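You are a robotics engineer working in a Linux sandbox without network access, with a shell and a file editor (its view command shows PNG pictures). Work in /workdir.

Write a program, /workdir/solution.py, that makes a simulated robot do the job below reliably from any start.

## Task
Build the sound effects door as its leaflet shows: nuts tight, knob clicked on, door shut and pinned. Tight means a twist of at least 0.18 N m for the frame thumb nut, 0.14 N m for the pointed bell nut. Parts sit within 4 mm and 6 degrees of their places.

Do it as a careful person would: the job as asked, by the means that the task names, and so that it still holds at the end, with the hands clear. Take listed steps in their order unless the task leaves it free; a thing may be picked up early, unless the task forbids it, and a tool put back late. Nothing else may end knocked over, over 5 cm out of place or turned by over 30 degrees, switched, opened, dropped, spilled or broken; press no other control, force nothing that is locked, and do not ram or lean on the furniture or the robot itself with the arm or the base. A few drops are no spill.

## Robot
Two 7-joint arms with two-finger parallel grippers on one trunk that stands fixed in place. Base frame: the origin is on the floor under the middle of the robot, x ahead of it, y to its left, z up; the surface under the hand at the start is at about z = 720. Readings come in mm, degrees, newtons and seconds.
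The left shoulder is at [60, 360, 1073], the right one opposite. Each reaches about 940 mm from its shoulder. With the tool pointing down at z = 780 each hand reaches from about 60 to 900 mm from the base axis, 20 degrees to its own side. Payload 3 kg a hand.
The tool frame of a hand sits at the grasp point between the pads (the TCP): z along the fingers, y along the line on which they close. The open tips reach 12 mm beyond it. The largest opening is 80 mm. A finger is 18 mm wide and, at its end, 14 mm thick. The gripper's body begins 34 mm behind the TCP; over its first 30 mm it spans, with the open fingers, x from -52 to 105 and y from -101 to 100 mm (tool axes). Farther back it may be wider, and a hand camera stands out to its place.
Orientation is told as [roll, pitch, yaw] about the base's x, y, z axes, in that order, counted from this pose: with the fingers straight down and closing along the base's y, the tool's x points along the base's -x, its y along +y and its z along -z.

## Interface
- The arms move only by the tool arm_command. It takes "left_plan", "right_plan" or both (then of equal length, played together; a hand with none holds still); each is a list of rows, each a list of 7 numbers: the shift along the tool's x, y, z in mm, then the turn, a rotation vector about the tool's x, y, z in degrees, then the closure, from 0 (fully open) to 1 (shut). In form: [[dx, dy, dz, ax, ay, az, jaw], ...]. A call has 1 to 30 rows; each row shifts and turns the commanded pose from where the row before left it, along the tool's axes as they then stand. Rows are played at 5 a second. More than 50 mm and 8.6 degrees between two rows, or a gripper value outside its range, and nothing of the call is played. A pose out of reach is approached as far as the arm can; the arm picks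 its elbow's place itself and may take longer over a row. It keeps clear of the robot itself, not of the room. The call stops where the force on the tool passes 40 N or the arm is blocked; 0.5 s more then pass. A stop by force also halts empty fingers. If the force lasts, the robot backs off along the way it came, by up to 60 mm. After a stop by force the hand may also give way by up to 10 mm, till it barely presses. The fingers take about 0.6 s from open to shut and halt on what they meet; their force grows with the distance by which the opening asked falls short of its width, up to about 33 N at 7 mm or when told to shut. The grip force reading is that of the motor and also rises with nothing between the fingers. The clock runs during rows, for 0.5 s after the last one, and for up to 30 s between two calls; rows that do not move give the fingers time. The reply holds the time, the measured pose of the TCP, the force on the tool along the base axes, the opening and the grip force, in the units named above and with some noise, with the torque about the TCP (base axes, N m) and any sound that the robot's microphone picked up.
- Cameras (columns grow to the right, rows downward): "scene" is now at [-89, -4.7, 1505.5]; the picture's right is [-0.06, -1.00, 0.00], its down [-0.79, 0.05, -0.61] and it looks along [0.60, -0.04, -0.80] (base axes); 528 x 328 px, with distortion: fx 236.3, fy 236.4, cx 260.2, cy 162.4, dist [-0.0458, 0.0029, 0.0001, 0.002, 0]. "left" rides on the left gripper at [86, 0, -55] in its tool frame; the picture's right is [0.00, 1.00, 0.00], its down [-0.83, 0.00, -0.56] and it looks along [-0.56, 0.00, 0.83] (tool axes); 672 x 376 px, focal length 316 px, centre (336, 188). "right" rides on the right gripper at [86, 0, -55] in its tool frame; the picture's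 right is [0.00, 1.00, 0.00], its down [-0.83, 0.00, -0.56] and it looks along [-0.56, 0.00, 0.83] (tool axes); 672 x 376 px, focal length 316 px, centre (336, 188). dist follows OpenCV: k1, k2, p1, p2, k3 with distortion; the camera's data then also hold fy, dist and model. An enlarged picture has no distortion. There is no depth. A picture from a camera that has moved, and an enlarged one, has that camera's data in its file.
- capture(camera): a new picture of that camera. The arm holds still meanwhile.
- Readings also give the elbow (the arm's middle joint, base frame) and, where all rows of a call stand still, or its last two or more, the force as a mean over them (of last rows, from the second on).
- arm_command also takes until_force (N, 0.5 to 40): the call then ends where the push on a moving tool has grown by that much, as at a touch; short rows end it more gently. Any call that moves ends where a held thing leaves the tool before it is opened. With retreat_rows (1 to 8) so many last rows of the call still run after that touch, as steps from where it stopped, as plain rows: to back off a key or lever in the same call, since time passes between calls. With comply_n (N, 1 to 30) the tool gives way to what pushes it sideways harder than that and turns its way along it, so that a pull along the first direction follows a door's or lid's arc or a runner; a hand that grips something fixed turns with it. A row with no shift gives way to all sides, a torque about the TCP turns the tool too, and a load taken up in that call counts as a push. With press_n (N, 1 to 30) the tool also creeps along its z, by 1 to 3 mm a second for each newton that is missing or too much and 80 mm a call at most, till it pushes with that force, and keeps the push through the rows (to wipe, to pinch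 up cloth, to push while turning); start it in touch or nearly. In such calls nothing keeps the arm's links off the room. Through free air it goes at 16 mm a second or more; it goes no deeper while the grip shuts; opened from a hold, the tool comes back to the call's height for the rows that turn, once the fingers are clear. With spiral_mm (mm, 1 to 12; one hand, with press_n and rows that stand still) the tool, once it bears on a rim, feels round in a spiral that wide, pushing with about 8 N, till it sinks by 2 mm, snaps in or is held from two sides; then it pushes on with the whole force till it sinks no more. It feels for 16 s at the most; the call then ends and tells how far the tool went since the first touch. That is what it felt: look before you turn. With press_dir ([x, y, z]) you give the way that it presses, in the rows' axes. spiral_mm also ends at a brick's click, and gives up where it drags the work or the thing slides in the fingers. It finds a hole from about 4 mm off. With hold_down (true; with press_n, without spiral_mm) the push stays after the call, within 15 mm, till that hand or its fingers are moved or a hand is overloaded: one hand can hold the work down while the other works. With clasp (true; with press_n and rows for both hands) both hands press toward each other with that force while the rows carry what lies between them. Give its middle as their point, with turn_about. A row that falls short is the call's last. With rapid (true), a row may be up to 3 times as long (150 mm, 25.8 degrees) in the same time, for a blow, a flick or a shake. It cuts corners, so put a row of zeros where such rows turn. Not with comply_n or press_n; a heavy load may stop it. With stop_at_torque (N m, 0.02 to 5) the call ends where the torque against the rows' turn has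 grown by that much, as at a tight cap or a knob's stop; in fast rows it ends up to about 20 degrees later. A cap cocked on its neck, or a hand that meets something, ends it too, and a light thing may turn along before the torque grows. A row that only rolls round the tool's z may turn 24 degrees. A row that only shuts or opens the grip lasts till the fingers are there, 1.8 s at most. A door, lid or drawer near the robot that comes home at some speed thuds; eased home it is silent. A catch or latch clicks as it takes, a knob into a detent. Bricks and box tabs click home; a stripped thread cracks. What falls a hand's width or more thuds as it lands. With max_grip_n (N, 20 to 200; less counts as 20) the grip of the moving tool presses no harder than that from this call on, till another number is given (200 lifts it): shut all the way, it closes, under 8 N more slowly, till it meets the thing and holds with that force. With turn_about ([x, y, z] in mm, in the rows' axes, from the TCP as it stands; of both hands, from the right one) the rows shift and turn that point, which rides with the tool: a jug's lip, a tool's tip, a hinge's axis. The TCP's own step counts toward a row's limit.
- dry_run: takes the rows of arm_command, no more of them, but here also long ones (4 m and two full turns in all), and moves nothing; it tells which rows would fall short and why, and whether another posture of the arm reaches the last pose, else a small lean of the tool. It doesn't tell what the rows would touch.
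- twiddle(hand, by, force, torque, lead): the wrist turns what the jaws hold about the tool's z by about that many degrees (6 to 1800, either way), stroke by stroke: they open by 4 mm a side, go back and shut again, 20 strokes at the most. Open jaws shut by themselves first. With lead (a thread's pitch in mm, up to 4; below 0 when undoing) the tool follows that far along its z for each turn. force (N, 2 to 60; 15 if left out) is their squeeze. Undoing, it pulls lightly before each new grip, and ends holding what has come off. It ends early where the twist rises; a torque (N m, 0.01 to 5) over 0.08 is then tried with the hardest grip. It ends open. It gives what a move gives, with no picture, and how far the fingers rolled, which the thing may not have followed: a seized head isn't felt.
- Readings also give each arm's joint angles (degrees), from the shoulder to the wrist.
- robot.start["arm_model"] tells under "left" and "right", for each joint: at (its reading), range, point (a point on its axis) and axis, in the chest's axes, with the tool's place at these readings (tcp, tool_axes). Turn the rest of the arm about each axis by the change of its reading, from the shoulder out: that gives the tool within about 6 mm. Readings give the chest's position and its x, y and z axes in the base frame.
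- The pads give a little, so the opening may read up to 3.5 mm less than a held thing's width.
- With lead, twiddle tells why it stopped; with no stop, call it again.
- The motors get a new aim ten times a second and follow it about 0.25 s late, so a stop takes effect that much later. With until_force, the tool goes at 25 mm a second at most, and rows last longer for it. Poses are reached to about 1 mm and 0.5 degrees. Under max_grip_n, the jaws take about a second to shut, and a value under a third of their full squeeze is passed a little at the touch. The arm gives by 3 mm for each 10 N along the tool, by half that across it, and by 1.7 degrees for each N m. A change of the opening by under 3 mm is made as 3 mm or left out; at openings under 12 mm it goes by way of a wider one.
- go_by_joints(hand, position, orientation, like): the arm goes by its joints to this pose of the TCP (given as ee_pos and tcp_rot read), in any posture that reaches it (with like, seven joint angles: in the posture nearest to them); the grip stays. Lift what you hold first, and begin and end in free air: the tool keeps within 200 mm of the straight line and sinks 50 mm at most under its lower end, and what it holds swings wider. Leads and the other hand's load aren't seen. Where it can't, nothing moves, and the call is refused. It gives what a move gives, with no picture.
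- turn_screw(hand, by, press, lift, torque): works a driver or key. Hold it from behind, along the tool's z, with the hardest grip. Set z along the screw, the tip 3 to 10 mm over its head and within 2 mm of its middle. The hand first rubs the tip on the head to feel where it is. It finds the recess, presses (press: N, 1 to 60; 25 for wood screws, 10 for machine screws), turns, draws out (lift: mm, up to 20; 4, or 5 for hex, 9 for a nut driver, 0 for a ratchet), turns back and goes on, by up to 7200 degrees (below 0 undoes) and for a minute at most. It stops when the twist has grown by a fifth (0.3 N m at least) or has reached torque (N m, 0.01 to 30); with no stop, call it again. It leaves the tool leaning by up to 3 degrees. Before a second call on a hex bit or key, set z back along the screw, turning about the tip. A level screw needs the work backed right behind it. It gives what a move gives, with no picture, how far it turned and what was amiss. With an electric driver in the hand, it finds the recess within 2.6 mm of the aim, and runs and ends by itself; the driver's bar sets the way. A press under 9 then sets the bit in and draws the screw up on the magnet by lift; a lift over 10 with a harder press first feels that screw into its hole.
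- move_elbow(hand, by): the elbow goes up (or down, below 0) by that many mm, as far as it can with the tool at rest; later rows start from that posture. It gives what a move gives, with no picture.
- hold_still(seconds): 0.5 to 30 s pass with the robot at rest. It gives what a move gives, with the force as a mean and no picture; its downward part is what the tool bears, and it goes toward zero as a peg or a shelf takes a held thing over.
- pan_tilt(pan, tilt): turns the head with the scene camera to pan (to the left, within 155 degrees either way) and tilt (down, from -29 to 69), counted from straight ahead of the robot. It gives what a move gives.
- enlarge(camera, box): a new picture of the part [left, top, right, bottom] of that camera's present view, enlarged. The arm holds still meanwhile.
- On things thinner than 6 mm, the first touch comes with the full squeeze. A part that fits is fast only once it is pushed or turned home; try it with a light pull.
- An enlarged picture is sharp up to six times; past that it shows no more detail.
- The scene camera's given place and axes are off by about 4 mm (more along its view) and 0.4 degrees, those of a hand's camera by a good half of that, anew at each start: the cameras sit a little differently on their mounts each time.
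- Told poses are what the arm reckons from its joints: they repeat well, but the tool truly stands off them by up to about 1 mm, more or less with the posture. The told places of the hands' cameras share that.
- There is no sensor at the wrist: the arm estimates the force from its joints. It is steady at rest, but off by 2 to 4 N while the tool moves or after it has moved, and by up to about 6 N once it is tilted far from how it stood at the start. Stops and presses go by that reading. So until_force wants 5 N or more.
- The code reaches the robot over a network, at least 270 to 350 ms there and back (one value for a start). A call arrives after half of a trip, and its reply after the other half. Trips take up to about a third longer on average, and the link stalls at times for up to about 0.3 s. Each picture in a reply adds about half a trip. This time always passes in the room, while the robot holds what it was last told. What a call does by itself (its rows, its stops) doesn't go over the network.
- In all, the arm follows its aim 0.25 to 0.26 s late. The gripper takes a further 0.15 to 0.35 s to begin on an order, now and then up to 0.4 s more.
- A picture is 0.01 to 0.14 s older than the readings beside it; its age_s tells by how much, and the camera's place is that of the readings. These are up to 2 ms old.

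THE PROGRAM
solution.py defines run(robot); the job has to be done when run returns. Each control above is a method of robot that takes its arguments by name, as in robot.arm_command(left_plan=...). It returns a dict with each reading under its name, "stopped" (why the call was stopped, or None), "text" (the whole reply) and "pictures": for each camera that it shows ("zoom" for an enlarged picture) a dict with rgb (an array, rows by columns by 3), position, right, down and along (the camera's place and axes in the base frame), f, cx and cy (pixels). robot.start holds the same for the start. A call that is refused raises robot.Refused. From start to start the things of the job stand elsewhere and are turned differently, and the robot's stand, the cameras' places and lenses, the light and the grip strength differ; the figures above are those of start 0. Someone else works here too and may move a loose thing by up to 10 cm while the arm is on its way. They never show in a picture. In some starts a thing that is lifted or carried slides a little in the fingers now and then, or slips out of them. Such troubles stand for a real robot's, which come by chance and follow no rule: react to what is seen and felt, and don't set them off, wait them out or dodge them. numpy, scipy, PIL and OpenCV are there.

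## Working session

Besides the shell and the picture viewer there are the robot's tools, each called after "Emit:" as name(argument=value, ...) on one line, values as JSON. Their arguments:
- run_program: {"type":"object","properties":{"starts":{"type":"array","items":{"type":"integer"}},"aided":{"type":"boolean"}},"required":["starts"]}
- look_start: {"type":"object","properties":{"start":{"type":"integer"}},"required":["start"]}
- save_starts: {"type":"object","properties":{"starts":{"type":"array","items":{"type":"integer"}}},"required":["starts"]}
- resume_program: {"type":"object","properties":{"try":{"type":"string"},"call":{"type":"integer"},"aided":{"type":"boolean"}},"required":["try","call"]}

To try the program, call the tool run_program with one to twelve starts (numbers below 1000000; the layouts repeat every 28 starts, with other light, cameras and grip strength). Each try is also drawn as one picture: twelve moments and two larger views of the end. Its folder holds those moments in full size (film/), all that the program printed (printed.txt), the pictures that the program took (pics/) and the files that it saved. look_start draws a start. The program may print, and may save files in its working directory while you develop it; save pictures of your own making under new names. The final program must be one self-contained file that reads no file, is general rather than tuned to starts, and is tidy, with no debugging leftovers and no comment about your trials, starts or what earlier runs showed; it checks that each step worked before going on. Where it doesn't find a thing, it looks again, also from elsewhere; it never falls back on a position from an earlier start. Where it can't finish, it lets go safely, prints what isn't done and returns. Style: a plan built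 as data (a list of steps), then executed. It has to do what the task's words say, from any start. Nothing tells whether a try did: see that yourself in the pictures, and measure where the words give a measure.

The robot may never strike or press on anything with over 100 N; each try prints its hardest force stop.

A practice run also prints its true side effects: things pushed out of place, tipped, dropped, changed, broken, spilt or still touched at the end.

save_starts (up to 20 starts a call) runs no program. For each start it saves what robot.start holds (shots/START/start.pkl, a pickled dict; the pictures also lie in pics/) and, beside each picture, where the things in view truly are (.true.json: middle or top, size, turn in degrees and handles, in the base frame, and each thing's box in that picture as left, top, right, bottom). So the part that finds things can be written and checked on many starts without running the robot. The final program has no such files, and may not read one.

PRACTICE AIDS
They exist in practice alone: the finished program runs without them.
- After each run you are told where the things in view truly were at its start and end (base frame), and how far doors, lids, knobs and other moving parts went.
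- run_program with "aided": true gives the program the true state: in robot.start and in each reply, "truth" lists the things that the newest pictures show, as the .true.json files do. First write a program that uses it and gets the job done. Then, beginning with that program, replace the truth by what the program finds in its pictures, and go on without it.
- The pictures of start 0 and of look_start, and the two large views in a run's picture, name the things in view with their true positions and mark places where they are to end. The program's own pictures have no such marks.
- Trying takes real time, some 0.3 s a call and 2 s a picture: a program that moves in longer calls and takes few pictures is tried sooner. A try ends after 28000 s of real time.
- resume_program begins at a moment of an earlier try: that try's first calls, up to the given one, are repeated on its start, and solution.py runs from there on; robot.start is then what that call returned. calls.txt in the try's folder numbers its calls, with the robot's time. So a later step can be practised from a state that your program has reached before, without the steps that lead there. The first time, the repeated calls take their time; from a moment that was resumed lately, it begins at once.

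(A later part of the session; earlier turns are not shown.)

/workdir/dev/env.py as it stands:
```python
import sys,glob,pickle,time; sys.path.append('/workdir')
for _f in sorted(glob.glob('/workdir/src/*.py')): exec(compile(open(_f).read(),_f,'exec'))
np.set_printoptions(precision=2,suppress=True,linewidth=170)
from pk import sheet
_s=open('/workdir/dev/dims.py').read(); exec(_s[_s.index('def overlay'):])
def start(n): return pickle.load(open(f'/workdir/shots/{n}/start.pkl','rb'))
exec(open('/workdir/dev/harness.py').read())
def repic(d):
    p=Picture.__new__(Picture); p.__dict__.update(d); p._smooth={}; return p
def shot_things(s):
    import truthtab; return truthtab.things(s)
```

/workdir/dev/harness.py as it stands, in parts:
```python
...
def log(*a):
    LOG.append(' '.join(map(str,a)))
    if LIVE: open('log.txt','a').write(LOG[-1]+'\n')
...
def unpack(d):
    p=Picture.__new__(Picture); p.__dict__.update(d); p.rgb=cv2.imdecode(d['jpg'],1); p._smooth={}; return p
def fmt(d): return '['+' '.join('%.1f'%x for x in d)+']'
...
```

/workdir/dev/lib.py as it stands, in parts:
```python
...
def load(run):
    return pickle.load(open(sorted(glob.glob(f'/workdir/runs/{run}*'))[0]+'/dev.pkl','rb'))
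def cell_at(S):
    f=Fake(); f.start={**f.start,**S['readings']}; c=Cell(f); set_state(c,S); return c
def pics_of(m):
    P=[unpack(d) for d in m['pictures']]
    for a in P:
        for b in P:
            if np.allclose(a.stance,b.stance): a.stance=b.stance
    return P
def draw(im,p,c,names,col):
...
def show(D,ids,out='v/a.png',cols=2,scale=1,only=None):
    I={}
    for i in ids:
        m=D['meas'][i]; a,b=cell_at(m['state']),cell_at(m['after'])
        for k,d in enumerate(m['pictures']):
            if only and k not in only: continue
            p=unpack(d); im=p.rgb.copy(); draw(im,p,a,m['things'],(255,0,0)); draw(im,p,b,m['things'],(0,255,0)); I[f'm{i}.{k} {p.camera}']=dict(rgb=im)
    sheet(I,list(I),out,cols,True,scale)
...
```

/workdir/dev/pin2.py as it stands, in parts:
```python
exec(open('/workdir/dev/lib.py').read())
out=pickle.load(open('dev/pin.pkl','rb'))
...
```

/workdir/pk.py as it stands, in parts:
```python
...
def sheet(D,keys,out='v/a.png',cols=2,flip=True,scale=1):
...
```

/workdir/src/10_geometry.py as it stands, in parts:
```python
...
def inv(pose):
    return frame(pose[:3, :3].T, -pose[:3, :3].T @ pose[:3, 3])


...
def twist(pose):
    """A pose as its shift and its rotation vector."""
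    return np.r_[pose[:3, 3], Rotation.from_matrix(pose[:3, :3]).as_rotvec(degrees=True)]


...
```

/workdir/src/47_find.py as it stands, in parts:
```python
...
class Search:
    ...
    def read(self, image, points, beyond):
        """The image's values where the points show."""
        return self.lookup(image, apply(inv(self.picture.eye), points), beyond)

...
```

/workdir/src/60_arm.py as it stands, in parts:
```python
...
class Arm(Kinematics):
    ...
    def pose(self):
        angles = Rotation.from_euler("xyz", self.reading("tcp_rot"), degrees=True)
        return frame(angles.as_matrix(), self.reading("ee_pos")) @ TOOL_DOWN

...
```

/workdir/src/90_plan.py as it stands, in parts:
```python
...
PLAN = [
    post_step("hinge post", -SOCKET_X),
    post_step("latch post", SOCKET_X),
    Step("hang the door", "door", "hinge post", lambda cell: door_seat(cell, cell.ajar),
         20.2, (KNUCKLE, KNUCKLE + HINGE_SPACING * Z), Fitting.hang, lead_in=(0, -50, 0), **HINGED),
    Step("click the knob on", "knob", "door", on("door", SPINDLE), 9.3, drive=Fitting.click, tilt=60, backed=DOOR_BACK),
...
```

Emit:
run_program(starts=[16,1,12,15,19,21,22,25,26,27], aided=true)

```text
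start 16: the program ran to its end; ended at 1681 s after 551 calls; force stops 0; side effects: none; picture: runs/031_start16/film.png
truly, at the start (base frame, mm): door plinth middle [631.0, 137.0, 740.0], turned 38.0 degrees; hinge post middle [745.0, 288.0, 741.0], turned -131.0 degrees; latch post middle [429.0, -8.0, 745.0], turned -152.0 degrees; small door middle [584.0, -98.0, 806.0], turned -118.0 degrees; lintel middle [491.0, 53.0, 746.0], turned -45.0 degrees; bell dome middle [718.0, 17.0, 729.0], turned -32.0 degrees; locking pin middle [711.0, 399.0, 727.0], turned 58.0 degrees; china door knob middle [879.0, 197.0, 733.0], turned 66.0 degrees; frame thumb nut middle [573.0, 230.0, 727.0], turned 34.0 degrees; frame thumb nut middle [578.0, 352.0, 727.0], turned -37.0 degrees; pointed bell nut middle [539.0, 307.0, 731.0], turned 4.0 degrees; door leaflet middle [857.0, -105.0, 853.0], turned -143.0 degrees; slotted door rest middle [594.0, -102.0, 732.0], turned -118.0 degrees; pin block middle [788.0, 117.0, 735.0], turned -135.0 degrees
truly, at the end (base frame, mm): door plinth middle [631.0, 137.0, 740.0], turned 39.0 degrees; hinge post middle [570.0, 100.0, 842.0], turned 39.0 degrees; latch post middle [678.0, 181.0, 842.0], turned 39.0 degrees; small door middle [635.0, 135.0, 842.0], turned 38.0 degrees; lintel middle [621.0, 149.0, 952.0], turned 39.0 degrees; bell dome middle [621.0, 150.0, 957.0], turned -143.0 degrees; locking pin middle [690.0, 167.0, 859.0], turned -171.0 degrees; china door knob middle [664.0, 144.0, 821.0], turned -142.0 degrees; frame thumb nut middle [675.0, 192.0, 951.0], turned 132.0 degrees; frame thumb nut middle [566.0, 106.0, 950.0], turned -50.0 degrees; pointed bell nut middle [621.0, 149.0, 978.0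], turned 9.0 degrees
[551] The door is built, shut and pinned.

start 1: the program ran to its end; ended at 2310 s after 826 calls; force stops 0; side effects: none; picture: runs/031_start1/film.png
truly, at the start (base frame, mm): door plinth middle [669.0, 280.0, 740.0], turned 48.0 degrees; hinge post middle [745.0, 464.0, 741.0], turned -131.0 degrees; latch post middle [462.0, 130.0, 745.0], turned -138.0 degrees; small door middle [569.0, 9.0, 806.0], turned -134.0 degrees; lintel middle [527.0, 159.0, 746.0], turned -45.0 degrees; bell dome middle [885.0, 297.0, 729.0], turned 46.0 degrees; locking pin middle [523.0, 273.0, 727.0], turned -70.0 degrees; china door knob middle [941.0, 389.0, 733.0], turned -36.0 degrees; frame thumb nut middle [579.0, 335.0, 727.0], turned -129.0 degrees; frame thumb nut middle [723.0, 181.0, 727.0], turned -19.0 degrees; pointed bell nut middle [356.0, 104.0, 731.0], turned -42.0 degrees; slotted door rest middle [578.0, 3.0, 732.0], turned -134.0 degrees
truly, at the end (base frame, mm): door plinth middle [674.0, 281.0, 740.0], turned 50.0 degrees; hinge post middle [622.0, 234.0, 842.0], turned 50.0 degrees; latch post middle [712.0, 334.0, 842.0], turned 50.0 degrees; small door middle [678.0, 280.0, 842.0], turned 49.0 degrees; lintel middle [662.0, 291.0, 952.0], turned 50.0 degrees; bell dome middle [662.0, 292.0, 957.0], turned -45.0 degrees; locking pin middle [726.0, 323.0, 859.0], turned 45.0 degrees; china door knob middle [705.0, 295.0, 821.0], turned -131.0 degrees; frame thumb nut middle [706.0, 344.0, 951.0], turned -57.0 degrees; frame thumb nut middle [617.0, 238.0, 950.0], turned 28.0 degrees; pointed bell nut middle [662.0, 291.0, 978.0], turned -123.0 degrees
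[116] Trouble with the step 'put the dome on': the left arm was stopped: stopped in row 9 (left hand): the held thing left the tool; the commanded pos
[404] Trouble with the step 'pin the door': the right arm was stopped: stopped in row 4 (right hand): the held thing left the tool; the commanded pose
[464] Trouble with the step 'pin the door': the left arm was stopped: stopped in row 15 (left hand): the held thing left the tool; the commanded pose 
[718] Trouble with the step 'tighten the bell nut': the left arm was stopped: stopped in row 8 (left hand): the held thing left the tool; the commande
[826] The door is built, shut and pinned.

start 12: the program ran to its end; ended at 1757 s after 504 calls; force stops 0; side effects: none; picture: runs/031_start12/film.png
truly, at the start (base frame, mm): door plinth middle [738.0, 28.0, 740.0], turned -137.0 degrees; hinge post middle [890.0, 200.0, 741.0], turned -118.0 degrees; latch post middle [506.0, -54.0, 745.0], turned -131.0 degrees; small door middle [689.0, -209.0, 806.0], turned -142.0 degrees; lintel middle [590.0, -46.0, 746.0], turned -41.0 degrees; bell dome middle [841.0, -65.0, 729.0], turned 134.0 degrees; locking pin middle [590.0, 88.0, 727.0], turned 17.0 degrees; china door knob middle [627.0, 155.0, 733.0], turned -9.0 degrees; frame thumb nut middle [747.0, 273.0, 727.0], turned -174.0 degrees; frame thumb nut middle [536.0, -169.0, 727.0], turned -57.0 degrees; pointed bell nut middle [658.0, 113.0, 731.0], turned 29.0 degrees; slotted door rest middle [697.0, -216.0, 732.0], turned -142.0 degrees
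truly, at the end (base frame, mm): door plinth middle [739.0, 28.0, 740.0], turned -137.0 degrees; hinge post middle [796.0, 69.0, 842.0], turned -137.0 degrees; latch post middle [695.0, -20.0, 841.0], turned -137.0 degrees; small door middle [735.0, 30.0, 842.0], turned -137.0 degrees; lintel middle [750.0, 17.0, 951.0], turned 44.0 degrees; bell dome middle [751.0, 16.0, 957.0], turned 117.0 degrees; locking pin middle [682.0, -8.0, 859.0], turned 38.0 degrees; china door knob middle [706.0, 18.0, 821.0], turned -137.0 degrees; frame thumb nut middle [699.0, -32.0, 950.0], turned -116.0 degrees; frame thumb nut middle [800.0, 64.0, 950.0], turned -64.0 degrees; pointed bell nut middle [750.0, 17.0, 978.0], turned 39.0 degrees
[504] The door is built, shut and pinned.

start 15: the program ran to its end; ended at 1870 s after 641 calls; force stops 0; side effects: none; picture: runs/031_start15/film.png
truly, at the start (base frame, mm): door plinth middle [680.0, 40.0, 740.0], turned -135.0 degrees; hinge post middle [760.0, 192.0, 741.0], turned -135.0 degrees; latch post middle [481.0, -120.0, 745.0], turned -152.0 degrees; small door middle [625.0, -225.0, 806.0], turned -142.0 degrees; lintel middle [543.0, -56.0, 746.0], turned -43.0 degrees; bell dome middle [777.0, 265.0, 729.0], turned -38.0 degrees; locking pin middle [537.0, 52.0, 727.0], turned -8.0 degrees; china door knob middle [552.0, 185.0, 733.0], turned -153.0 degrees; frame thumb nut middle [494.0, 105.0, 727.0], turned 137.0 degrees; frame thumb nut middle [631.0, 229.0, 727.0], turned 142.0 degrees; pointed bell nut middle [610.0, 155.0, 731.0], turned 158.0 degrees; slotted door rest middle [633.0, -233.0, 732.0], turned -142.0 degrees; pin block middle [824.0, 11.0, 735.0], turned -135.0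 degrees; door leaflet middle [954.0, -95.0, 853.0], turned -145.0 degrees
truly, at the end (base frame, mm): door plinth middle [680.0, 40.0, 740.0], turned -135.0 degrees; hinge post middle [736.0, 83.0, 842.0], turned -135.0 degrees; latch post middle [638.0, -9.0, 841.0], turned -136.0 degrees; small door middle [676.0, 42.0, 842.0], turned -136.0 degrees; lintel middle [692.0, 29.0, 951.0], turned 45.0 degrees; bell dome middle [692.0, 29.0, 957.0], turned 7.0 degrees; locking pin middle [625.0, 3.0, 859.0], turned -113.0 degrees; china door knob middle [648.0, 30.0, 821.0], turned -136.0 degrees; frame thumb nut middle [741.0, 78.0, 950.0], turned -169.0 degrees; frame thumb nut middle [642.0, -20.0, 950.0], turned 126.0 degrees; pointed bell nut middle [692.0, 29.0, 978.0], turned 146.0 degrees
[260] Trouble with the step 'pin the door': the left arm was stopped: stopped in row 7 (left hand): the held thing left the tool; the commanded pose i
[391] Trouble with the step 'lay the lintel on the posts': the lintel is not home.
[486] Trouble with the step 'tighten a thumb nut on the latch post': the left hand has not got the second nut.
[512] Trouble with the step 'tighten a thumb nut on the latch post': the latch post is not where it should be.
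[553] Trouble with the step 'tighten a thumb nut on the latch post': the second nut is not seen in its place.
[641] The door is built, shut and pinned.

start 19: the program ran to its end; ended at 1861 s after 604 calls; force stops 0; side effects: none; picture: runs/031_start19/film.png
truly, at the start (base frame, mm): door plinth middle [660.0, 119.0, 740.0], turned -130.0 degrees; hinge post middle [810.0, 209.0, 741.0], turned -138.0 degrees; latch post middle [452.0, -36.0, 745.0], turned -126.0 degrees; small door middle [590.0, -134.0, 806.0], turned -132.0 degrees; lintel middle [532.0, 26.0, 746.0], turned -48.0 degrees; bell dome middle [772.0, 37.0, 729.0], turned -127.0 degrees; locking pin middle [702.0, -11.0, 727.0], turned -71.0 degrees; china door knob middle [927.0, 265.0, 733.0], turned -109.0 degrees; frame thumb nut middle [537.0, 214.0, 727.0], turned 38.0 degrees; frame thumb nut middle [693.0, 305.0, 727.0], turned -150.0 degrees; pointed bell nut middle [737.0, -55.0, 731.0], turned 114.0 degrees; slotted door rest middle [599.0, -140.0, 732.0], turned -132.0 degrees
truly, at the end (base frame, mm): door plinth middle [660.0, 118.0, 740.0], turned -130.0 degrees; hinge post middle [713.0, 166.0, 842.0], turned -130.0 degrees; latch post middle [622.0, 65.0, 842.0], turned -131.0 degrees; small door middle [656.0, 120.0, 842.0], turned -131.0 degrees; lintel middle [673.0, 109.0, 951.0], turned 49.0 degrees; bell dome middle [673.0, 109.0, 957.0], turned -18.0 degrees; china door knob middle [629.0, 105.0, 821.0], turned -131.0 degrees; frame thumb nut middle [718.0, 161.0, 950.0], turned 94.0 degrees; frame thumb nut middle [627.0, 55.0, 950.0], turned -60.0 degrees; pointed bell nut middle [673.0, 109.0, 978.0], turned 35.0 degrees
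[79] Trouble with the step 'click the knob on': the left hand has not got the knob.
[475] Trouble with the step 'tighten a thumb nut on the hinge post': the first nut is not home.
[604] The door is built, shut and pinned.

start 21: the program ran to its end; ended at 1522 s after 471 calls; force stops 0; side effects: none; picture: runs/031_start21/film.png
truly, at the start (base frame, mm): door plinth middle [639.0, 163.0, 740.0], turned 124.0 degrees; hinge post middle [728.0, 369.0, 741.0], turned -132.0 degrees; latch post middle [403.0, 73.0, 745.0], turned -131.0 degrees; small door middle [554.0, -34.0, 806.0], turned -116.0 degrees; lintel middle [492.0, 124.0, 746.0], turned -49.0 degrees; bell dome middle [746.0, 249.0, 729.0], turned -151.0 degrees; locking pin middle [587.0, 351.0, 727.0], turned -147.0 degrees; china door knob middle [478.0, 317.0, 733.0], turned -92.0 degrees; frame thumb nut middle [567.0, 412.0, 727.0], turned 21.0 degrees; frame thumb nut middle [722.0, 510.0, 727.0], turned 176.0 degrees; pointed bell nut middle [630.0, 401.0, 731.0], turned -138.0 degrees; slotted door rest middle [565.0, -37.0, 732.0], turned -116.0 degrees
truly, at the end (base frame, mm): door plinth middle [639.0, 163.0, 740.0], turned 123.0 degrees; hinge post middle [669.0, 99.0, 842.0], turned 124.0 degrees; latch post middle [599.0, 214.0, 842.0], turned 123.0 degrees; small door middle [641.0, 166.0, 842.0], turned 122.0 degrees; lintel middle [626.0, 154.0, 951.0], turned -56.0 degrees; bell dome middle [627.0, 154.0, 957.0], turned -118.0 degrees; locking pin middle [614.0, 225.0, 859.0], turned -57.0 degrees; china door knob middle [635.0, 196.0, 821.0], turned 122.0 degrees; frame thumb nut middle [664.0, 96.0, 950.0], turned -57.0 degrees; frame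 thumb nut middle [587.0, 212.0, 950.0], turned 115.0 degrees; pointed bell nut middle [626.0, 154.0, 978.0], turned -140.0 degrees
[471] The door is built, shut and pinned.

start 22: the program ran to its end; ended at 1851 s after 601 calls; force stops 0; side effects: none; picture: runs/031_start22/film.png
truly, at the start (base frame, mm): door plinth middle [633.0, 104.0, 740.0], turned -128.0 degrees; hinge post middle [750.0, 261.0, 741.0], turned -151.0 degrees; latch post middle [420.0, -27.0, 745.0], turned -133.0 degrees; small door middle [575.0, -186.0, 806.0], turned -134.0 degrees; lintel middle [506.0, -11.0, 746.0], turned -36.0 degrees; bell dome middle [899.0, 161.0, 729.0], turned -172.0 degrees; locking pin middle [753.0, -18.0, 727.0], turned 117.0 degrees; china door knob middle [438.0, 126.0, 733.0], turned -113.0 degrees; frame thumb nut middle [572.0, 214.0, 727.0], turned 130.0 degrees; frame thumb nut middle [386.0, -74.0, 727.0], turned -32.0 degrees; pointed bell nut middle [700.0, -82.0, 731.0], turned 59.0 degrees; slotted door rest middle [584.0, -192.0, 732.0], turned -134.0 degrees; pin block middle [788.0, 46.0, 735.0], turned -135.0 degrees; yellow jumper plug middle [962.0, 254.0, 727.0], turned -135.0 degrees
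truly, at the end (base frame, mm): door plinth middle [633.0, 104.0, 740.0], turned -128.0 degrees; hinge post middle [683.0, 153.0, 842.0], turned -127.0 degrees; latch post middle [598.0, 49.0, 842.0], turned -128.0 degrees; small door middle [629.0, 104.0, 842.0], turned -128.0 degrees; lintel middle [646.0, 94.0, 951.0], turned 53.0 degrees; bell dome middle [646.0, 94.0, 957.0], turned -173.0 degrees; locking pin middle [583.0, 59.0, 859.0], turned 9.0 degrees; china door knob middle [603.0, 89.0, 821.0], turned -128.0 degrees; frame thumb nut middle [603.0, 39.0, 950.0], turned -161.0 degrees; frame thumb nut middle [688.0, 149.0, 950.0], turned 55.0 degrees; pointed bell nut middle [646.0, 94.0, 978.0], turned 132.0 degrees
truly, parts that move: brown master mailer left inner wall turns from 90 (shut) to 0 (open) degrees: 0 at the start, 0 to 0 on the way, 0 at the end
[335] Trouble with the step 'lay the lintel on the posts': the lintel is not where it was.
[481] Trouble with the step 'put the dome on': the left arm was stopped: stopped in row 7 (left hand): the held thing left the tool; the commanded pos
[601] The door is built, shut and pinned.

start 25: the program ran to its end; ended at 1582 s after 509 calls; force stops 0; side effects: none; picture: runs/031_start25/film.png
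truly, at the start (base frame, mm): door plinth middle [649.0, 155.0, 740.0], turned -128.0 degrees; hinge post middle [724.0, 298.0, 741.0], turned -135.0 degrees; latch post middle [384.0, 19.0, 745.0], turned -125.0 degrees; small door middle [609.0, -62.0, 806.0], turned -128.0 degrees; lintel middle [496.0, 27.0, 746.0], turned -41.0 degrees; bell dome middle [541.0, 270.0, 729.0], turned 33.0 degrees; locking pin middle [761.0, 57.0, 727.0], turned 45.0 degrees; china door knob middle [837.0, 273.0, 733.0], turned 51.0 degrees; frame thumb nut middle [410.0, 196.0, 727.0], turned -58.0 degrees; frame thumb nut middle [547.0, 356.0, 727.0], turned -158.0 degrees; pointed bell nut middle [480.0, 175.0, 731.0], turned 52.0 degrees; slotted door rest middle [619.0, -68.0, 732.0], turned -128.0 degrees; door leaflet middle [826.0, -108.0, 853.0], turned -128.0 degrees; pin block middle [788.0, 117.0, 735.0], turned -135.0 degrees
truly, at the end (base frame, mm): door plinth middle [649.0, 155.0, 740.0], turned -128.0 degrees; hinge post middle [699.0, 204.0, 842.0], turned -128.0 degrees; latch post middle [613.0, 100.0, 842.0], turned -128.0 degrees; small door middle [645.0, 156.0, 842.0], turned -128.0 degrees; lintel middle [663.0, 145.0, 951.0], turned 53.0 degrees; bell dome middle [662.0, 145.0, 957.0], turned 112.0 degrees; locking pin middle [599.0, 111.0, 859.0], turned 31.0 degrees; china door knob middle [619.0, 140.0, 821.0], turned -128.0 degrees; frame thumb nut middle [704.0, 200.0, 950.0], turned -1.0 degrees; frame thumb nut middle [619.0, 90.0, 950.0], turned -114.0 degrees; pointed bell nut middle [663.0, 145.0, 978.0], turned 72.0 degrees
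[509] The door is built, shut and pinned.

start 26: the program ran to its end; ended at 1662 s after 523 calls; force stops 0; side effects: none; picture: runs/031_start26/film.png
truly, at the start (base frame, mm): door plinth middle [616.0, -34.0, 740.0], turned -134.0 degrees; hinge post middle [688.0, 171.0, 741.0], turned -140.0 degrees; latch post middle [421.0, -212.0, 745.0], turned -143.0 degrees; small door middle [570.0, -309.0, 806.0], turned -140.0 degrees; lintel middle [459.0, -104.0, 746.0], turned -39.0 degrees; bell dome middle [712.0, -154.0, 729.0], turned 92.0 degrees; locking pin middle [563.0, -191.0, 727.0], turned 73.0 degrees; china door knob middle [450.0, -12.0, 733.0], turned -170.0 degrees; frame thumb nut middle [826.0, 56.0, 727.0], turned -68.0 degrees; frame thumb nut middle [583.0, 109.0, 727.0], turned 72.0 degrees; pointed bell nut middle [483.0, 26.0, 731.0], turned -156.0 degrees; slotted door rest middle [579.0, -316.0, 732.0], turned -140.0 degrees; pin block middle [753.0, -60.0, 735.0], turned -135.0 degrees
truly, at the end (base frame, mm): door plinth middle [616.0, -35.0, 740.0], turned -134.0 degrees; hinge post middle [671.0, 9.0, 842.0], turned -134.0 degrees; latch post middle [574.0, -84.0, 842.0], turned -134.0 degrees; small door middle [613.0, -34.0, 842.0], turned -134.0 degrees; lintel middle [627.0, -45.0, 952.0], turned 46.0 degrees; bell dome middle [628.0, -44.0, 957.0], turned -129.0 degrees; locking pin middle [562.0, -73.0, 859.0], turned 24.0 degrees; china door knob middle [585.0, -46.0, 821.0], turned 46.0 degrees; frame thumb nut middle [579.0, -95.0, 951.0], turned 19.0 degrees; frame thumb nut middle [676.0, 4.0, 950.0], turned 154.0 degrees; pointed bell nut middle [627.0, -45.0, 978.0], turned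 -149.0 degrees
[523] The door is built, shut and pinned.

start 27: the program ran to its end; ended at 1566 s after 510 calls; force stops 0; side effects: none; picture: runs/031_start27/film.png
truly, at the start (base frame, mm): door plinth middle [635.0, 56.0, 740.0], turned 135.0 degrees; hinge post middle [792.0, 242.0, 741.0], turned -143.0 degrees; latch post middle [448.0, -22.0, 745.0], turned -123.0 degrees; small door middle [601.0, -131.0, 806.0], turned -125.0 degrees; lintel middle [533.0, 13.0, 746.0], turned -40.0 degrees; bell dome middle [683.0, 219.0, 729.0], turned -19.0 degrees; locking pin middle [736.0, 184.0, 727.0], turned 128.0 degrees; china door knob middle [533.0, 197.0, 733.0], turned 146.0 degrees; frame thumb nut middle [906.0, 280.0, 727.0], turned -103.0 degrees; frame thumb nut middle [452.0, 123.0, 727.0], turned 57.0 degrees; pointed bell nut middle [654.0, 315.0, 731.0], turned 177.0 degrees; slotted door rest middle [611.0, -136.0, 732.0], turned -125.0 degrees; pin block middle [824.0, 81.0, 735.0], turned -135.0 degrees; door leaflet middle [945.0, -35.0, 853.0], turned -144.0 degrees
truly, at the end (base frame, mm): door plinth middle [635.0, 56.0, 740.0], turned 135.0 degrees; hinge post middle [678.0, 0.0, 842.0], turned 135.0 degrees; latch post middle [586.0, 99.0, 841.0], turned 134.0 degrees; small door middle [637.0, 60.0, 842.0], turned 134.0 degrees; lintel middle [625.0, 44.0, 951.0], turned 135.0 degrees; bell dome middle [625.0, 44.0, 957.0], turned 60.0 degrees; locking pin middle [598.0, 112.0, 859.0], turned -50.0 degrees; china door knob middle [625.0, 88.0, 821.0], turned 134.0 degrees; frame thumb nut middle [575.0, 94.0, 950.0], turned 80.0 degrees; frame thumb nut middle [673.0, -5.0, 950.0], turned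 19.0 degrees; pointed bell nut middle [625.0, 44.0, 978.0], turned 128.0 degrees
[411] Trouble with the step 'put the dome on': the left arm was stopped: stopped in row 7 (left hand): the held thing left the tool; the commanded pos
[510] The door is built, shut and pinned.
```

```bash
cd /workdir && sed -n '/== fit lintel/,/== fit dome/p' runs/031_start15/log.txt | cut -c1-250; echo; sed -n '/== fit first nut/,/== fit second/p' runs/031_start19/log.txt | cut -c1-250; grep -B6 -A12 "has not got the knob" runs/031_start19/log.txt | cut -c1-220
```

```text
== fit lintel call 353 t=794 cpu=184 mem=431
  fetch lintel r0 0.6
  [357] m37 r1 lintel 0.95 [1.5 -0.7 0.3 0.0 -0.0 -0.1] 
  [362] m38 r1 lintel* 0.97 
  [369] m39 r2 lintel* 0.82 | door 0.82 [1.5 -0.5 1.4 -0.2 -0.3 -0.2] 
  [381] m40 r8 lintel* 0.92 | latch post 0.57 [-0.8 0.3 1.7 0.0 0.2 -1.0] 
  height -3.4
  [391] m41 r6 lintel 0.97 [-0.5 -0.1 -3.4 -0.1 0.0 -0.1] | latch post 0.46 [-0.2 -0.3 -1.3 -0.1 0.8 -4.7] 
[391] Trouble with the step 'lay the lintel on the posts': the lintel is not home.
== recover 391 call 391 t=874 cpu=196 mem=431
  [403] m42 s1 plinth 0.96 [0.1 1.8 0.2 0.1 0.1 0.1] | door 0.82 [0.3 1.5 0.7 -0.0 -0.6 -0.2] 
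  [403] f53 scene pin block 0.36/0.27 [794.7 -116.0 735.1] [824.0, 11.0, 735.0] yaw -135.0 tilt 0
  fetch lintel r0 0.4
  [405] m43 r1 lintel 0.89 
  [410] m44 r1 lintel* 0.88 
  [417] m45 r2 lintel* 0.62 | plinth 1.00 [0.4 -2.0 -0.1 -0.0 -0.0 -0.2] | latch post 0.64 [0.8 -2.0 -0.3 -1.8 -1.3 1.3] | door 0.83 [0.4 -1.7 -0.9 -0.1 0.6 0.0] 
  [429] m46 r8 lintel* 0.97 [-1.1 -0.1 0.9 0.6 -0.4 -0.3] | latch post 0.62 [-0.5 0.9 1.4 0.0 -0.0 -1.3] 
  height -1.5
  [439] m47 r6 lintel 0.93 [0.5 -0.2 -3.0 -0.1 0.0 -0.0] | latch post 0.59 [0.2 -0.3 -3.2 -0.0 0.4 -1.1] 
  seat error [-0.3 0.2 -1.2 -0.1 0.0 -0.1] [691.0, 28.0, 952.0] yaw 45.0 tilt 0
== fit first nut call 440 t=981 cpu=216 mem=466
  fetch first nut l0 0.6
  [445] m48 l2 first nut 0.99 
  [451] m49 l2 first nut* 0.82 
  [458] m50 l4 first nut* 0.83 [1.0 0.0 -0.6 0.0 0.3 -0.0] | plinth 1.00 [-0.9 1.5 0.2 0.0 0.0 -0.1] | latch post 0.00 [-1.0 1.3 0.2 0.0 0.0 -0.1] | door 0.91 [-1.3 1.9 0.1 0.3 0.3 0.3] | knob 0.00 [0.4 0.8 -1.8 0.1 -0.4 -0.3] | pin 0.00 [-1.9 -0.8 -
  [464] m51 l4 first nut* 0.86 | latch post 0.10 | knob 0.00 | pin 0.00 [-1.2 0.2 0.3 -0.0 0.2 0.4] 
  [466] arm_command left F=[-0.3, 0.0, 2.5] z=963.6 w=25.1 stopped=stopped in row 7 (left hand): the force on the tool changed by as much as was asked; the commanded pose now li
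  height 5.7
  [471] twiddle left F=[1.1, 0.7, 0.8] z=962.4 w=39.1 stopped= fingers rolled: 1080.0 strokes: 7
  [472] twiddle left F=[1.1, 0.2, 0.2] z=958.2 w=39.4 stopped= fingers rolled: 990.0 strokes: 7
  [473] twiddle left F=[-0.8, 0.0, -0.5] z=957.8 w=38.1 stopped=the twist at the wrist rose to the torque asked for fingers rolled: 111.0 strokes: 4
  [478] m52 l3 first nut 0.98 [-3.4 -0.8 -0.7 -0.2 -0.6 1.0] | plinth 0.96 [-2.1 -0.8 0.4 0.0 0.1 0.1] | latch post 0.63 [-2.0 -0.8 2.9 0.1 1.4 1.0] | door 0.56 [-2.7 -0.9 -0.2 -0.6 0.9 0.5] 
  seat error [-0.2 0.0 -0.9 0.0 -0.4 -0.0] [741.0, 78.0, 950.0] yaw -169.0 tilt 0 [631.0, 229.0, 727.0] yaw 142.0 tilt 0
== fit second nut call 478 t=1217 cpu=226 mem=466
  fetch second nut l0 0.2
  [481] m53 l2 second nut 0.90 
[486] Trouble with the step 'tighten a thumb nut on the latch post': the left hand has not got the second nut.
== recover 486 call 486 t=1238 cpu=227 mem=466
  [497] m54 s1 plinth 0.94 [2.9 1.0 0.1 0.1 -0.2 0.0] | door 0.75 [3.0 -0.2 0.6 0.1 -1.5 -0.7] 
  [497] f58 scene pin block 0.36/0.24 [793.0 -113.4 734.9] [824.0, 11.0, 735.0] yaw -135.0 tilt 0
  [497] f59 scene second nut 0.92/0.23 [685.2 238.0 727.5] [741.0, 78.0, 950.0] yaw -169.0 tilt 0 [685.0, 239.0, 727.0] yaw 147.0 tilt 0
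  fetch second nut l0 0.2
  [500] m55 l2 second nut 0.97 [0.4 -1.6 0.2 -0.0 0.0 0.0] 
  [506] m56 l2 second nut* 0.81 [0.7 0.1 1.0 0.1 -0.0 -0.0] 
  [512] m57 l4 second nut* 0.87 | latch post 0.50 UNSEEN
[512] Trouble with the step 'tighten a thumb nut on the latch post': the latch post is not where it should be.
== recover 512 call 512 t=1279 cpu=234 mem=466
  [515] m58 l2 second nut* 0.94 
  [527] m59 s1 plinth 0.94 | latch post 0.68 
  [527] f62 scene pin block 0.34/0.26 [790.2 -119.0 735.3] [824.0, 11.0, 735.0] yaw -135.0 tilt 0
  fetch second nut l0 0.1
  [533] m60 l4 second nut* 0.78 | plinth 0.99 [-1.7 -1.2 -0.3 -0.2 0.1 -0.1] | latch post 0.62 [-1.4 -1.2 2.5 -0.3 0.1 -0.2] 
  [540] m61 l4 second nut* 0.83 | latch post 0.56 [0.3 0.2 1.0 0.0 -0.0 0.1] 
  height 1.9
  [546] twiddle left F=[-1.5, -0.5, 1.1] z=970.6 w=38.1 stopped= fingers rolled: 1080.0 strokes: 7
  [547] twiddle left F=[-0.6, -0.9, 0.8] z=967.8 w=37.8 stopped= fingers rolled: 927.0 strokes: 7
  [548] twiddle left F=[1.0, -0.1, 0.3] z=967.5 w=39.1 stopped=the twist at the wrist rose to the torque asked for fingers rolled: 167.0 strokes: 3
  [553] m62 l3 second nut 0.36 | knob 0.00 | first nut 0.00 UNSEEN
[553] Trouble with the step 'tighten a thumb nut on the latch post': the second nut is not seen in its place.
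== recover 553 call 553 t=1536 cpu=263 mem=466
  [565] m63 s1 plinth 0.95 [1.4 1.1 0.3 0.2 -0.1 0.1] | latch post 0.58 [1.1 0.9 -0.6 0.5 -0.2 -0.3] 
  [565] f65 scene pin block 0.33/0.31 [795.1 -115.7 735.2] [824.0, 11.0, 735.0] yaw -135.0 tilt 0
  [569] m64 r2 second nut 0.92 [3.8 1.2 -7.8 -0.9 1.0 -0.9] | latch post 0.68 [1.1 -0.7 -6.5 -0.6 0.8 -1.0] | lintel 0.63 [0.8 -0.2 -0.6 -0.2 0.5 1.5] | knob 0.50 [0.1 -0.4 1.3 1.0 -0.4 0.1] 
  [572] m65 r2 second nut 0.98 [-1.5 -0.0 -2.7 -0.1 -0.2 -0.2] | knob 0.50 
  seat error [-0.2 -0.1 0.3 -0.5 0.5 -0.0] [741.0, 78.0, 951.0] yaw -169.0 tilt 0 [642.0, -20.0, 951.0] yaw 126.0 tilt 0
== fit dome call 572 t=1567 cpu=272 mem=466

== fit first nut call 438 t=1047 cpu=207 mem=436
  fetch first nut l0 0.5
  [442] m52 l2 first nut 0.90 
  [448] m53 l2 first nut* 0.79 
  [455] m54 l4 first nut* 0.97 | latch post 0.00 | knob 0.00 | pin 0.00 
  [461] m55 l4 first nut* 0.94 | latch post 0.00 | knob 0.00 | pin 0.00 
  [463] arm_command left F=[0.9, 0.3, 0.2] z=965.1 w=24.3 stopped=stopped in row 8 (left hand): the force on the tool changed by as much as was asked; the commanded pose now li
  height 6.8
  [468] twiddle left F=[1.3, -0.2, -1.2] z=961.9 w=38.3 stopped= fingers rolled: 1080.0 strokes: 7
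  [469] twiddle left F=[0.6, -0.8, 0.2] z=957.3 w=38.6 stopped= fingers rolled: 1000.0 strokes: 7
  [470] twiddle left F=[1.5, -0.4, -1.1] z=956.8 w=38.6 stopped=the twist at the wrist rose to the torque asked for fingers rolled: 108.0 strokes: 3
  [475] m56 l3 first nut 0.92 [2.2 -0.2 -1.4 0.4 0.7 1.2] | hinge post 0.62 [-1.2 -0.0 1.5 0.2 -0.1 1.2] 
[475] Trouble with the step 'tighten a thumb nut on the hinge post': the first nut is not home.
== recover 475 call 475 t=1267 cpu=215 mem=436
  [486] m57 s1 plinth 0.98 [1.9 1.2 0.1 0.1 -0.1 0.3] | door 0.86 [1.6 0.8 1.9 -0.5 -1.8 0.1] 
  [486] f45 scene pin block 0.30/0.28 [835.9 -44.6 735.2] [824.0, 81.0, 735.0] yaw -135.0 tilt 0
  [489] m58 l2 first nut 0.92 [-1.9 1.6 -0.8 -0.4 -1.0 -0.2] | latch post 0.00 [-0.2 -1.2 -0.6 -0.1 0.1 -0.4] | knob 0.00 [-1.2 0.7 0.8 -0.3 -0.1 -0.4] | pin 0.00 [1.0 0.3 -1.7 -0.4 0.3 -0.2] 
  [491] twiddle left F=[0.7, 0.1, -0.9] z=957.8 w=39.4 stopped=the twist at the wrist rose to the torque asked for fingers rolled: 53.0 strokes: 2
  [497] m59 l2 first nut 0.98 | door 0.89 [-0.4 -0.4 -1.6 -0.4 -0.4 0.3] | pin 0.00 [-0.5 -0.9 -1.0 0.4 -0.4 0.3] 
  seat error [0.0 0.0 0.0 -1.1 0.6 -180.0] [718.0, 161.0, 950.0] yaw 93.0 tilt 0 [693.0, 305.0, 727.0] yaw -150.0 tilt 0
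== fit second nut call 497 t=1322 cpu=222 mem=436
  [50] f18 right pin 0.94/0.65 [697.0 -13.5 726.6] [702.0, -11.0, 727.0] yaw -71.0 tilt 90
  [55] f19 left knob 1.00/0.00 [927.3 265.3 737.7] [927.0, 265.0, 733.0] yaw -109.0 tilt 0
  [57] f20 left dome 0.77/0.00 [771.7 37.6 729.5] [772.0, 37.0, 729.0] yaw -127.0 tilt 0
lenses [1.5 0.3 0.4 0.1 -0.2 -0.1] [-2.3 1.2 -2.8 -0.1 -0.1 0.3] [-1.1 -4.5 -9.0 -0.3 0.2 -0.2] clutter 2271
  fetch knob l35 1.4
  [74] m0 l2 knob 1.00 [-0.2 1.4 -0.2 0.0 0.0 -0.0] 
[79] Trouble with the step 'click the knob on': the left hand has not got the knob.
== recover 79 call 79 t=215 cpu=109 mem=436
  [91] m1 s1 plinth 0.96 
  [91] f38 scene knob 0.90/0.59 [866.2 229.4 737.4] [866.0, 230.0, 733.0] yaw -108.0 tilt 0
  fetch dome r14 1.4
  [96] m2 r2 dome 0.96 
  [102] m3 r2 dome* 0.85 
  [109] m4 r2 dome* 0.88 
  [111] arm_command right F=[-0.2, 0.8, -0.2] z=735.9 w=48.9 stopped=stopped in row 8 (right hand): the force on the tool changed by as much as was asked; the commanded pose now l
  [115] m5 r2 dome 0.89 
  fetch bell nut l25 0.8
  [121] m6 l2 bell nut 0.93 
  [127] m7 l2 bell nut* 0.94 [1.2 0.0 -1.0 -0.1 -1.3 -0.1] 
```

```bash
cd /workdir && python3 - <<'EOF'
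exec(open('/workdir/dev/lib.py').read())
D=load('031_start15')
for i,m in enumerate(D['meas']):
    if 'latch post' in m['things'] and i>8:
        c=cell_at(m['after'])
        if c['latch post'].fitted_by: print(i,m['things'][0],len(m['pictures']),'plinth z %.1f'%c['plinth'].pose[2,3],*[fmt(twist(inv(PLAN[k].seat(c))@c[n].pose)) for k,n in enumerate(('hinge post','latch post'))],m['shares'][[m['things'].index(n) for n in('hinge post','latch post')]])
I={}
for i,ks in((41,(0,3)),(57,(0,2))):
    m=D['meas'][i]; b=cell_at(m['after'])
    for k in ks:
        p=unpack(m['pictures'][k]); im=p.rgb.copy(); draw(im,p,b,m['things'],(255,0,255)); I[f'm{i}.{k}']=dict(rgb=im)
sheet(I,list(I),'v/a.png',2,True,1.3)
EOF
```

```text
16 latch post 4 plinth z 759.5 [-0.1 -0.0 0.2 0.1 0.1 -0.3] [-0.1 -0.0 0.1 0.1 0.0 0.5] [0.88 0.86]
19 door 2 plinth z 759.4 [-0.0 0.2 0.4 -0.0 -0.0 -0.3] [0.2 -0.0 -0.1 -0.1 -0.1 -0.5] [0.87 0.74]
20 door 9 plinth z 759.1 [-0.5 -0.1 0.3 -0.2 0.0 -0.4] [0.0 -0.1 0.2 -0.1 -0.1 0.6] [0.92 0.79]
21 door 6 plinth z 759.2 [-0.3 -0.5 0.5 -0.2 0.6 0.1] [-0.1 -0.1 0.2 -0.2 -0.0 0.4] [0.9  0.88]
24 knob 4 plinth z 757.9 [-0.1 -0.0 0.1 -0.2 0.4 -0.5] [-0.4 -0.1 -0.0 -0.2 -0.1 0.3] [0.9  0.86]
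25 knob 4 plinth z 760.0 [-0.5 0.2 -1.8 -0.4 0.5 -0.8] [-0.9 0.1 -2.6 -0.3 0.1 0.4] [0.82 0.85]
26 knob 4 plinth z 757.9 [-0.0 0.2 0.1 0.0 0.8 -0.7] [-0.5 0.2 -0.2 -0.3 0.1 1.1] [0.92 0.83]
28 plinth 1 plinth z 760.0 [-0.0 0.2 0.5 0.2 0.5 -0.4] [-0.5 0.2 0.2 0.0 -0.2 -0.4] [0.81 0.9 ]
34 pin 4 plinth z 759.1 [-0.2 -0.5 -0.3 -0.0 0.4 -0.5] [-0.5 -0.0 3.3 -0.1 -0.1 -0.0] [0.77 0.52]
35 pin 6 plinth z 759.1 [-0.2 -0.6 0.1 -0.0 0.4 -0.2] [-0.6 -0.1 7.4 -0.4 0.1 0.1] [0.87 0.6 ]
36 pin 4 plinth z 759.4 [-0.7 0.2 -0.9 0.2 0.8 -0.5] [-0.6 0.0 5.1 0.1 0.2 0.1] [0.86 0.61]
39 lintel 2 plinth z 759.7 [-0.7 0.2 -0.5 -0.1 0.3 -0.1] [-0.6 0.0 6.2 -0.2 -0.0 0.1] [0.87 0.73]
40 lintel 8 plinth z 759.4 [-0.0 0.2 0.0 -0.1 0.5 -0.0] [-0.3 0.2 8.4 -0.2 0.1 -1.0] [0.85 0.57]
41 lintel 6 plinth z 759.6 [0.2 -0.1 0.5 -0.1 0.5 -0.2] [-0.1 0.0 6.7 -0.2 1.0 -5.8] [0.78 0.46]
42 plinth 1 plinth z 759.8 [0.2 -0.0 0.2 -0.2 0.1 -0.2] [-0.2 -0.1 5.5 1.6 1.3 -1.6] [0.72 0.75]
45 lintel 2 plinth z 759.7 [0.3 0.0 0.2 -0.3 0.5 -0.1] [0.1 0.1 5.2 -0.2 0.0 -0.0] [0.85 0.64]
46 lintel 8 plinth z 759.3 [0.5 0.0 0.2 -0.3 0.4 -0.1] [0.0 0.4 6.9 -0.2 0.0 -1.4] [0.89 0.62]
47 lintel 6 plinth z 759.0 [0.5 -0.1 0.1 -0.2 0.4 -0.4] [0.1 0.5 4.1 -0.1 0.5 -2.6] [0.88 0.59]
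50 first nut 4 plinth z 759.2 [0.5 -0.1 0.5 0.1 0.7 -0.9] [0.1 0.5 4.1 -0.1 0.5 -2.6] [0.86 0.  ]
51 first nut 4 plinth z 759.4 [0.5 0.2 1.0 0.3 0.6 -0.7] [0.1 0.5 4.1 -0.2 0.1 -2.5] [0.87 0.1 ]
52 first nut 3 plinth z 759.8 [0.3 -0.2 0.6 0.0 0.3 0.2] [0.2 0.5 6.7 -0.2 1.4 -1.7] [0.82 0.63]
54 plinth 1 plinth z 759.9 [0.3 -0.2 0.1 -0.2 -0.4 -0.1] [-0.1 0.2 8.3 0.2 0.1 -0.5] [0.77 0.76]
57 second nut 4 plinth z 759.9 [0.3 -0.2 0.1 -0.2 -0.4 -0.1] [-0.1 0.2 8.3 0.2 0.1 -0.5] [0.87 0.5 ]
59 plinth 1 plinth z 759.9 [0.3 -0.2 -0.2 -0.3 -0.6 0.1] [-0.3 0.1 8.8 0.2 0.0 -0.3] [0.8  0.68]
60 second nut 4 plinth z 759.7 [0.3 -0.1 0.5 0.2 0.1 -0.4] [-0.0 0.2 11.8 0.1 0.1 -0.3] [0.83 0.62]
61 second nut 4 plinth z 759.5 [0.4 -0.2 0.5 0.1 0.0 -0.2] [-0.0 0.3 13.0 0.2 0.0 -0.2] [0.86 0.56]
62 second nut 3 plinth z 759.5 [0.4 -0.2 0.5 0.1 0.0 -0.2] [-0.0 0.3 13.0 0.2 0.0 -0.2] [1.   0.71]
63 plinth 1 plinth z 759.8 [0.4 -0.2 0.8 0.1 -0.0 -0.2] [-0.3 -0.0 11.9 0.4 -0.0 -0.6] [0.8  0.58]
64 second nut 2 plinth z 759.3 [0.4 -0.3 0.8 0.1 -0.0 -0.5] [0.0 0.3 6.0 0.0 0.8 -1.5] [0.73 0.68]
65 second nut 2 plinth z 759.2 [0.3 -0.4 0.6 0.1 -0.1 -0.4] [0.3 0.4 1.8 0.1 0.2 -1.6] [0.75 0.87]
68 dome 4 plinth z 758.6 [0.4 -0.4 1.5 0.1 0.4 -0.6] [0.1 0.4 0.9 0.4 -0.0 -2.0] [0.89 0.94]
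69 dome 4 plinth z 759.3 [0.4 -0.4 1.2 0.0 0.4 -0.8] [0.0 0.5 0.2 0.4 -0.1 -1.9] [0.83 0.87]
70 dome 4 plinth z 759.0 [0.4 -0.5 1.0 -0.0 0.1 -1.0] [-0.0 0.6 -0.4 0.2 0.0 -1.8] [0.82 0.77]
73 bell nut 4 plinth z 759.5 [0.3 -0.0 0.2 0.0 0.1 -0.7] [-0.1 0.4 -1.5 0.1 0.1 -1.5] [0.81 0.75]
74 bell nut 4 plinth z 759.5 [0.2 0.1 -0.1 0.1 0.1 -0.6] [-0.2 0.4 -1.9 0.0 0.1 -1.4] [0.81 0.79]
75 bell nut 3 plinth z 759.3 [0.3 -0.1 0.7 0.2 0.3 0.4] [0.0 0.6 -1.4 -0.1 0.7 -1.5] [0.79 0.66]
```

View /workdir/v/a.png

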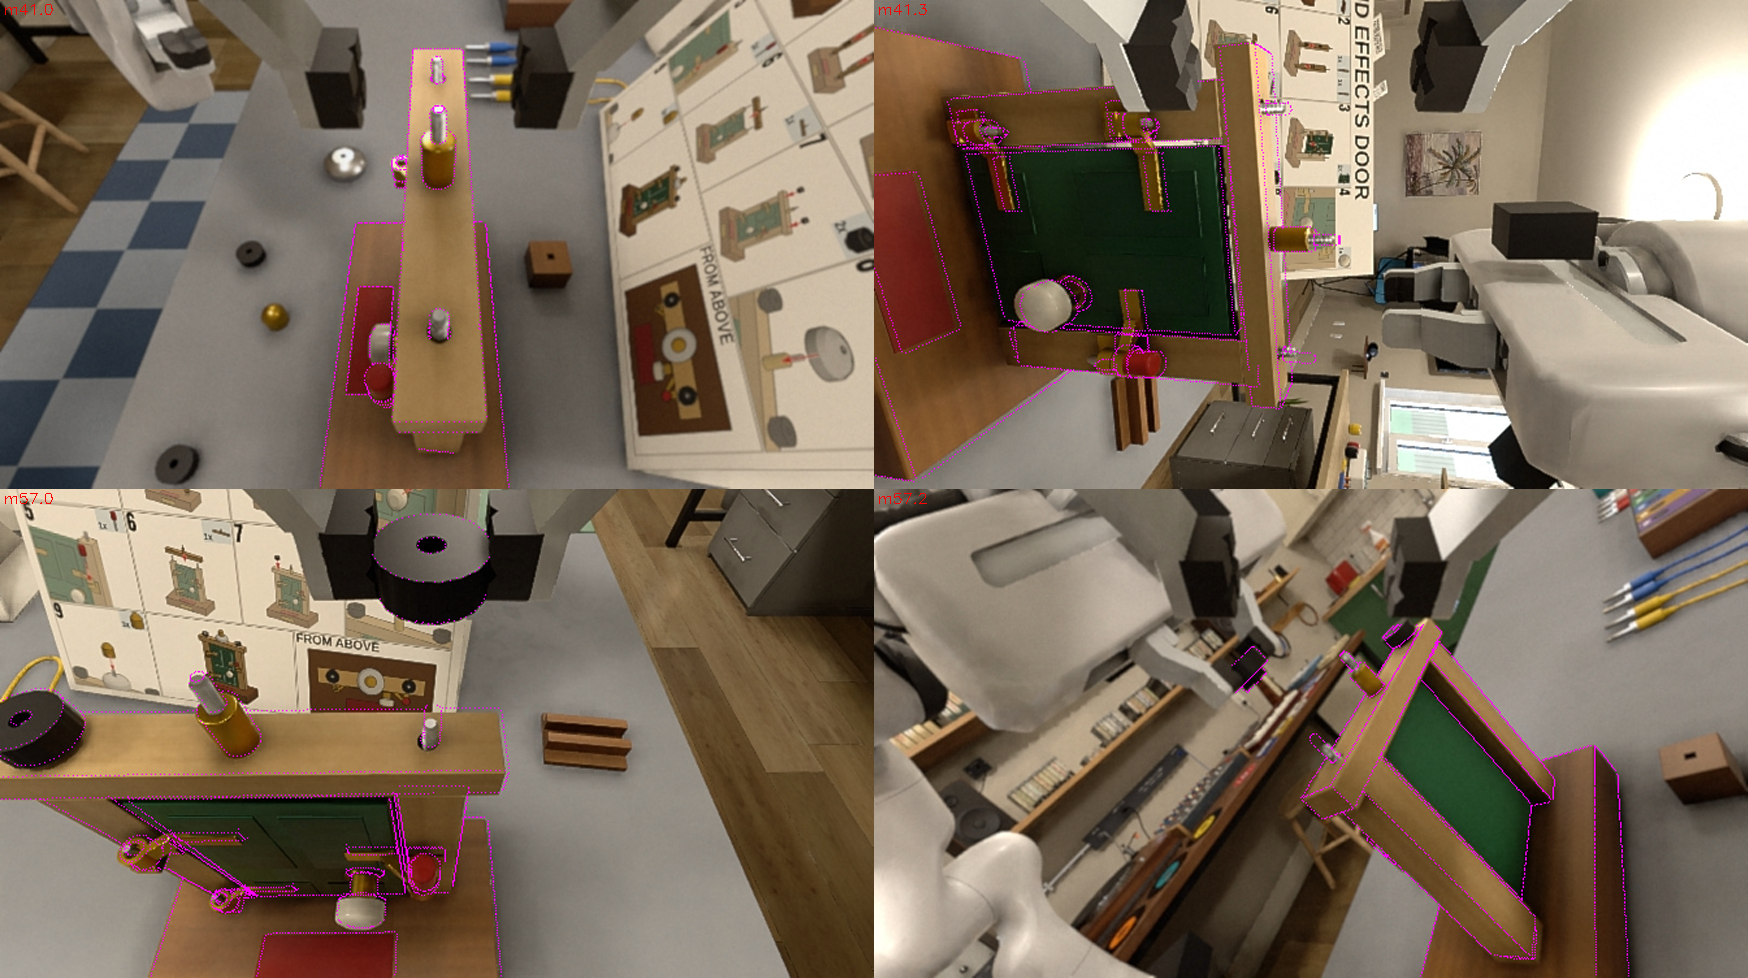

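```bash
cd /workdir && python3 - <<'EOF'
import glob,re,numpy as np,collections
np.set_printoptions(precision=1,suppress=True,linewidth=170)
R=collections.defaultdict(list)
for f in glob.glob('runs/029*/log.txt')+glob.glob('runs/03*/log.txt'):
    cur=None
    for l in open(f):
        m=re.match(r'== fit (.*) call',l)
        if m: cur=m[1]
        m=re.match(r'  seat error \[(.*?)\]',l)
        if m: R[cur].append(list(map(float,m[1].split())))
for k,v in R.items():
    v=np.array(v); v[:,5]=(v[:,5]+90)%180-90; print(k,len(v),'median',np.median(v,axis=0),'z range',np.percentile(v[:,2],[10,90]))
EOF
grep -n "play\b" src/*.py | grep -v "\.play(" 
```

```text
hinge post 24 median [-0.2 -0.1  0.1  0.   0.  -0.1] z range [-0.1  0.3]
latch post 23 median [ 0.1  0.   0.1  0.   0.  -0.2] z range [-0.1  0.3]
door 23 median [-0.8  2.2  0.   0.   0.3  1.9] z range [-0.3  0.1]
knob 22 median [  0.   -0.2   0.3   0.1   0.  -50.1] z range [-0.4  0.7]
pin 20 median [ -0.2  -0.1   0.    0.2  -0.3 -90. ] z range [-0.1  0.2]
lintel 19 median [-0.1  0.1  0.1  0.   0.   0. ] z range [-0.1  0.4]
first nut 19 median [0.  0.  0.3 0.  0.  0. ] z range [-0.4  0.7]
second nut 18 median [ 0.   0.   0.  -0.1  0.   0. ] z range [-1.3  0.5]
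dome 17 median [-0.3  0.2  0.1  0.   0.   0. ] z range [-0.   0.2]
bell nut 17 median [  0.    0.1  -0.5   0.1   0.1 -60. ] z range [-0.8  0.1]
src/60_arm.py:63:    def play(self, poses, **options):
src/70_cell.py:118:                pivot = Unknown(inv(self[step.host].pose) @ thing.pose @ shift(step.pivot), step.play)
src/90_plan.py:22:    pivot: tuple = (0, 0, 0)        # round which point it has play once it is in
src/90_plan.py:23:    play: tuple = (0.5, 0.5, 1.5, 1, 1, 0.01)
src/90_plan.py:41:                TENON_LENGTH, ((0, 0, -TENON_LENGTH),), play=(0.3, 0.3, 1.5, 0.7, 0.7, 1))
src/90_plan.py:49:HINGED = {"pivot": KNUCKLE, "play": (0.4, 0.4, 1.5, 0.4, 0.4, 4)}
src/90_plan.py:58:         tilt=90, lead_in=(0, 0, 20), drop=9, pivot=(0, 0, PIN_SHANK), play=(0.5, 0.5, 1.5, 3, 3, 0.01)),
src/90_plan.py:60:         ((-SOCKET_X, 0, 0), (SOCKET_X, 0, 0)), tilt=20, play=(1, 1, 1.5, 0.5, 0.5, 0.5)),
```

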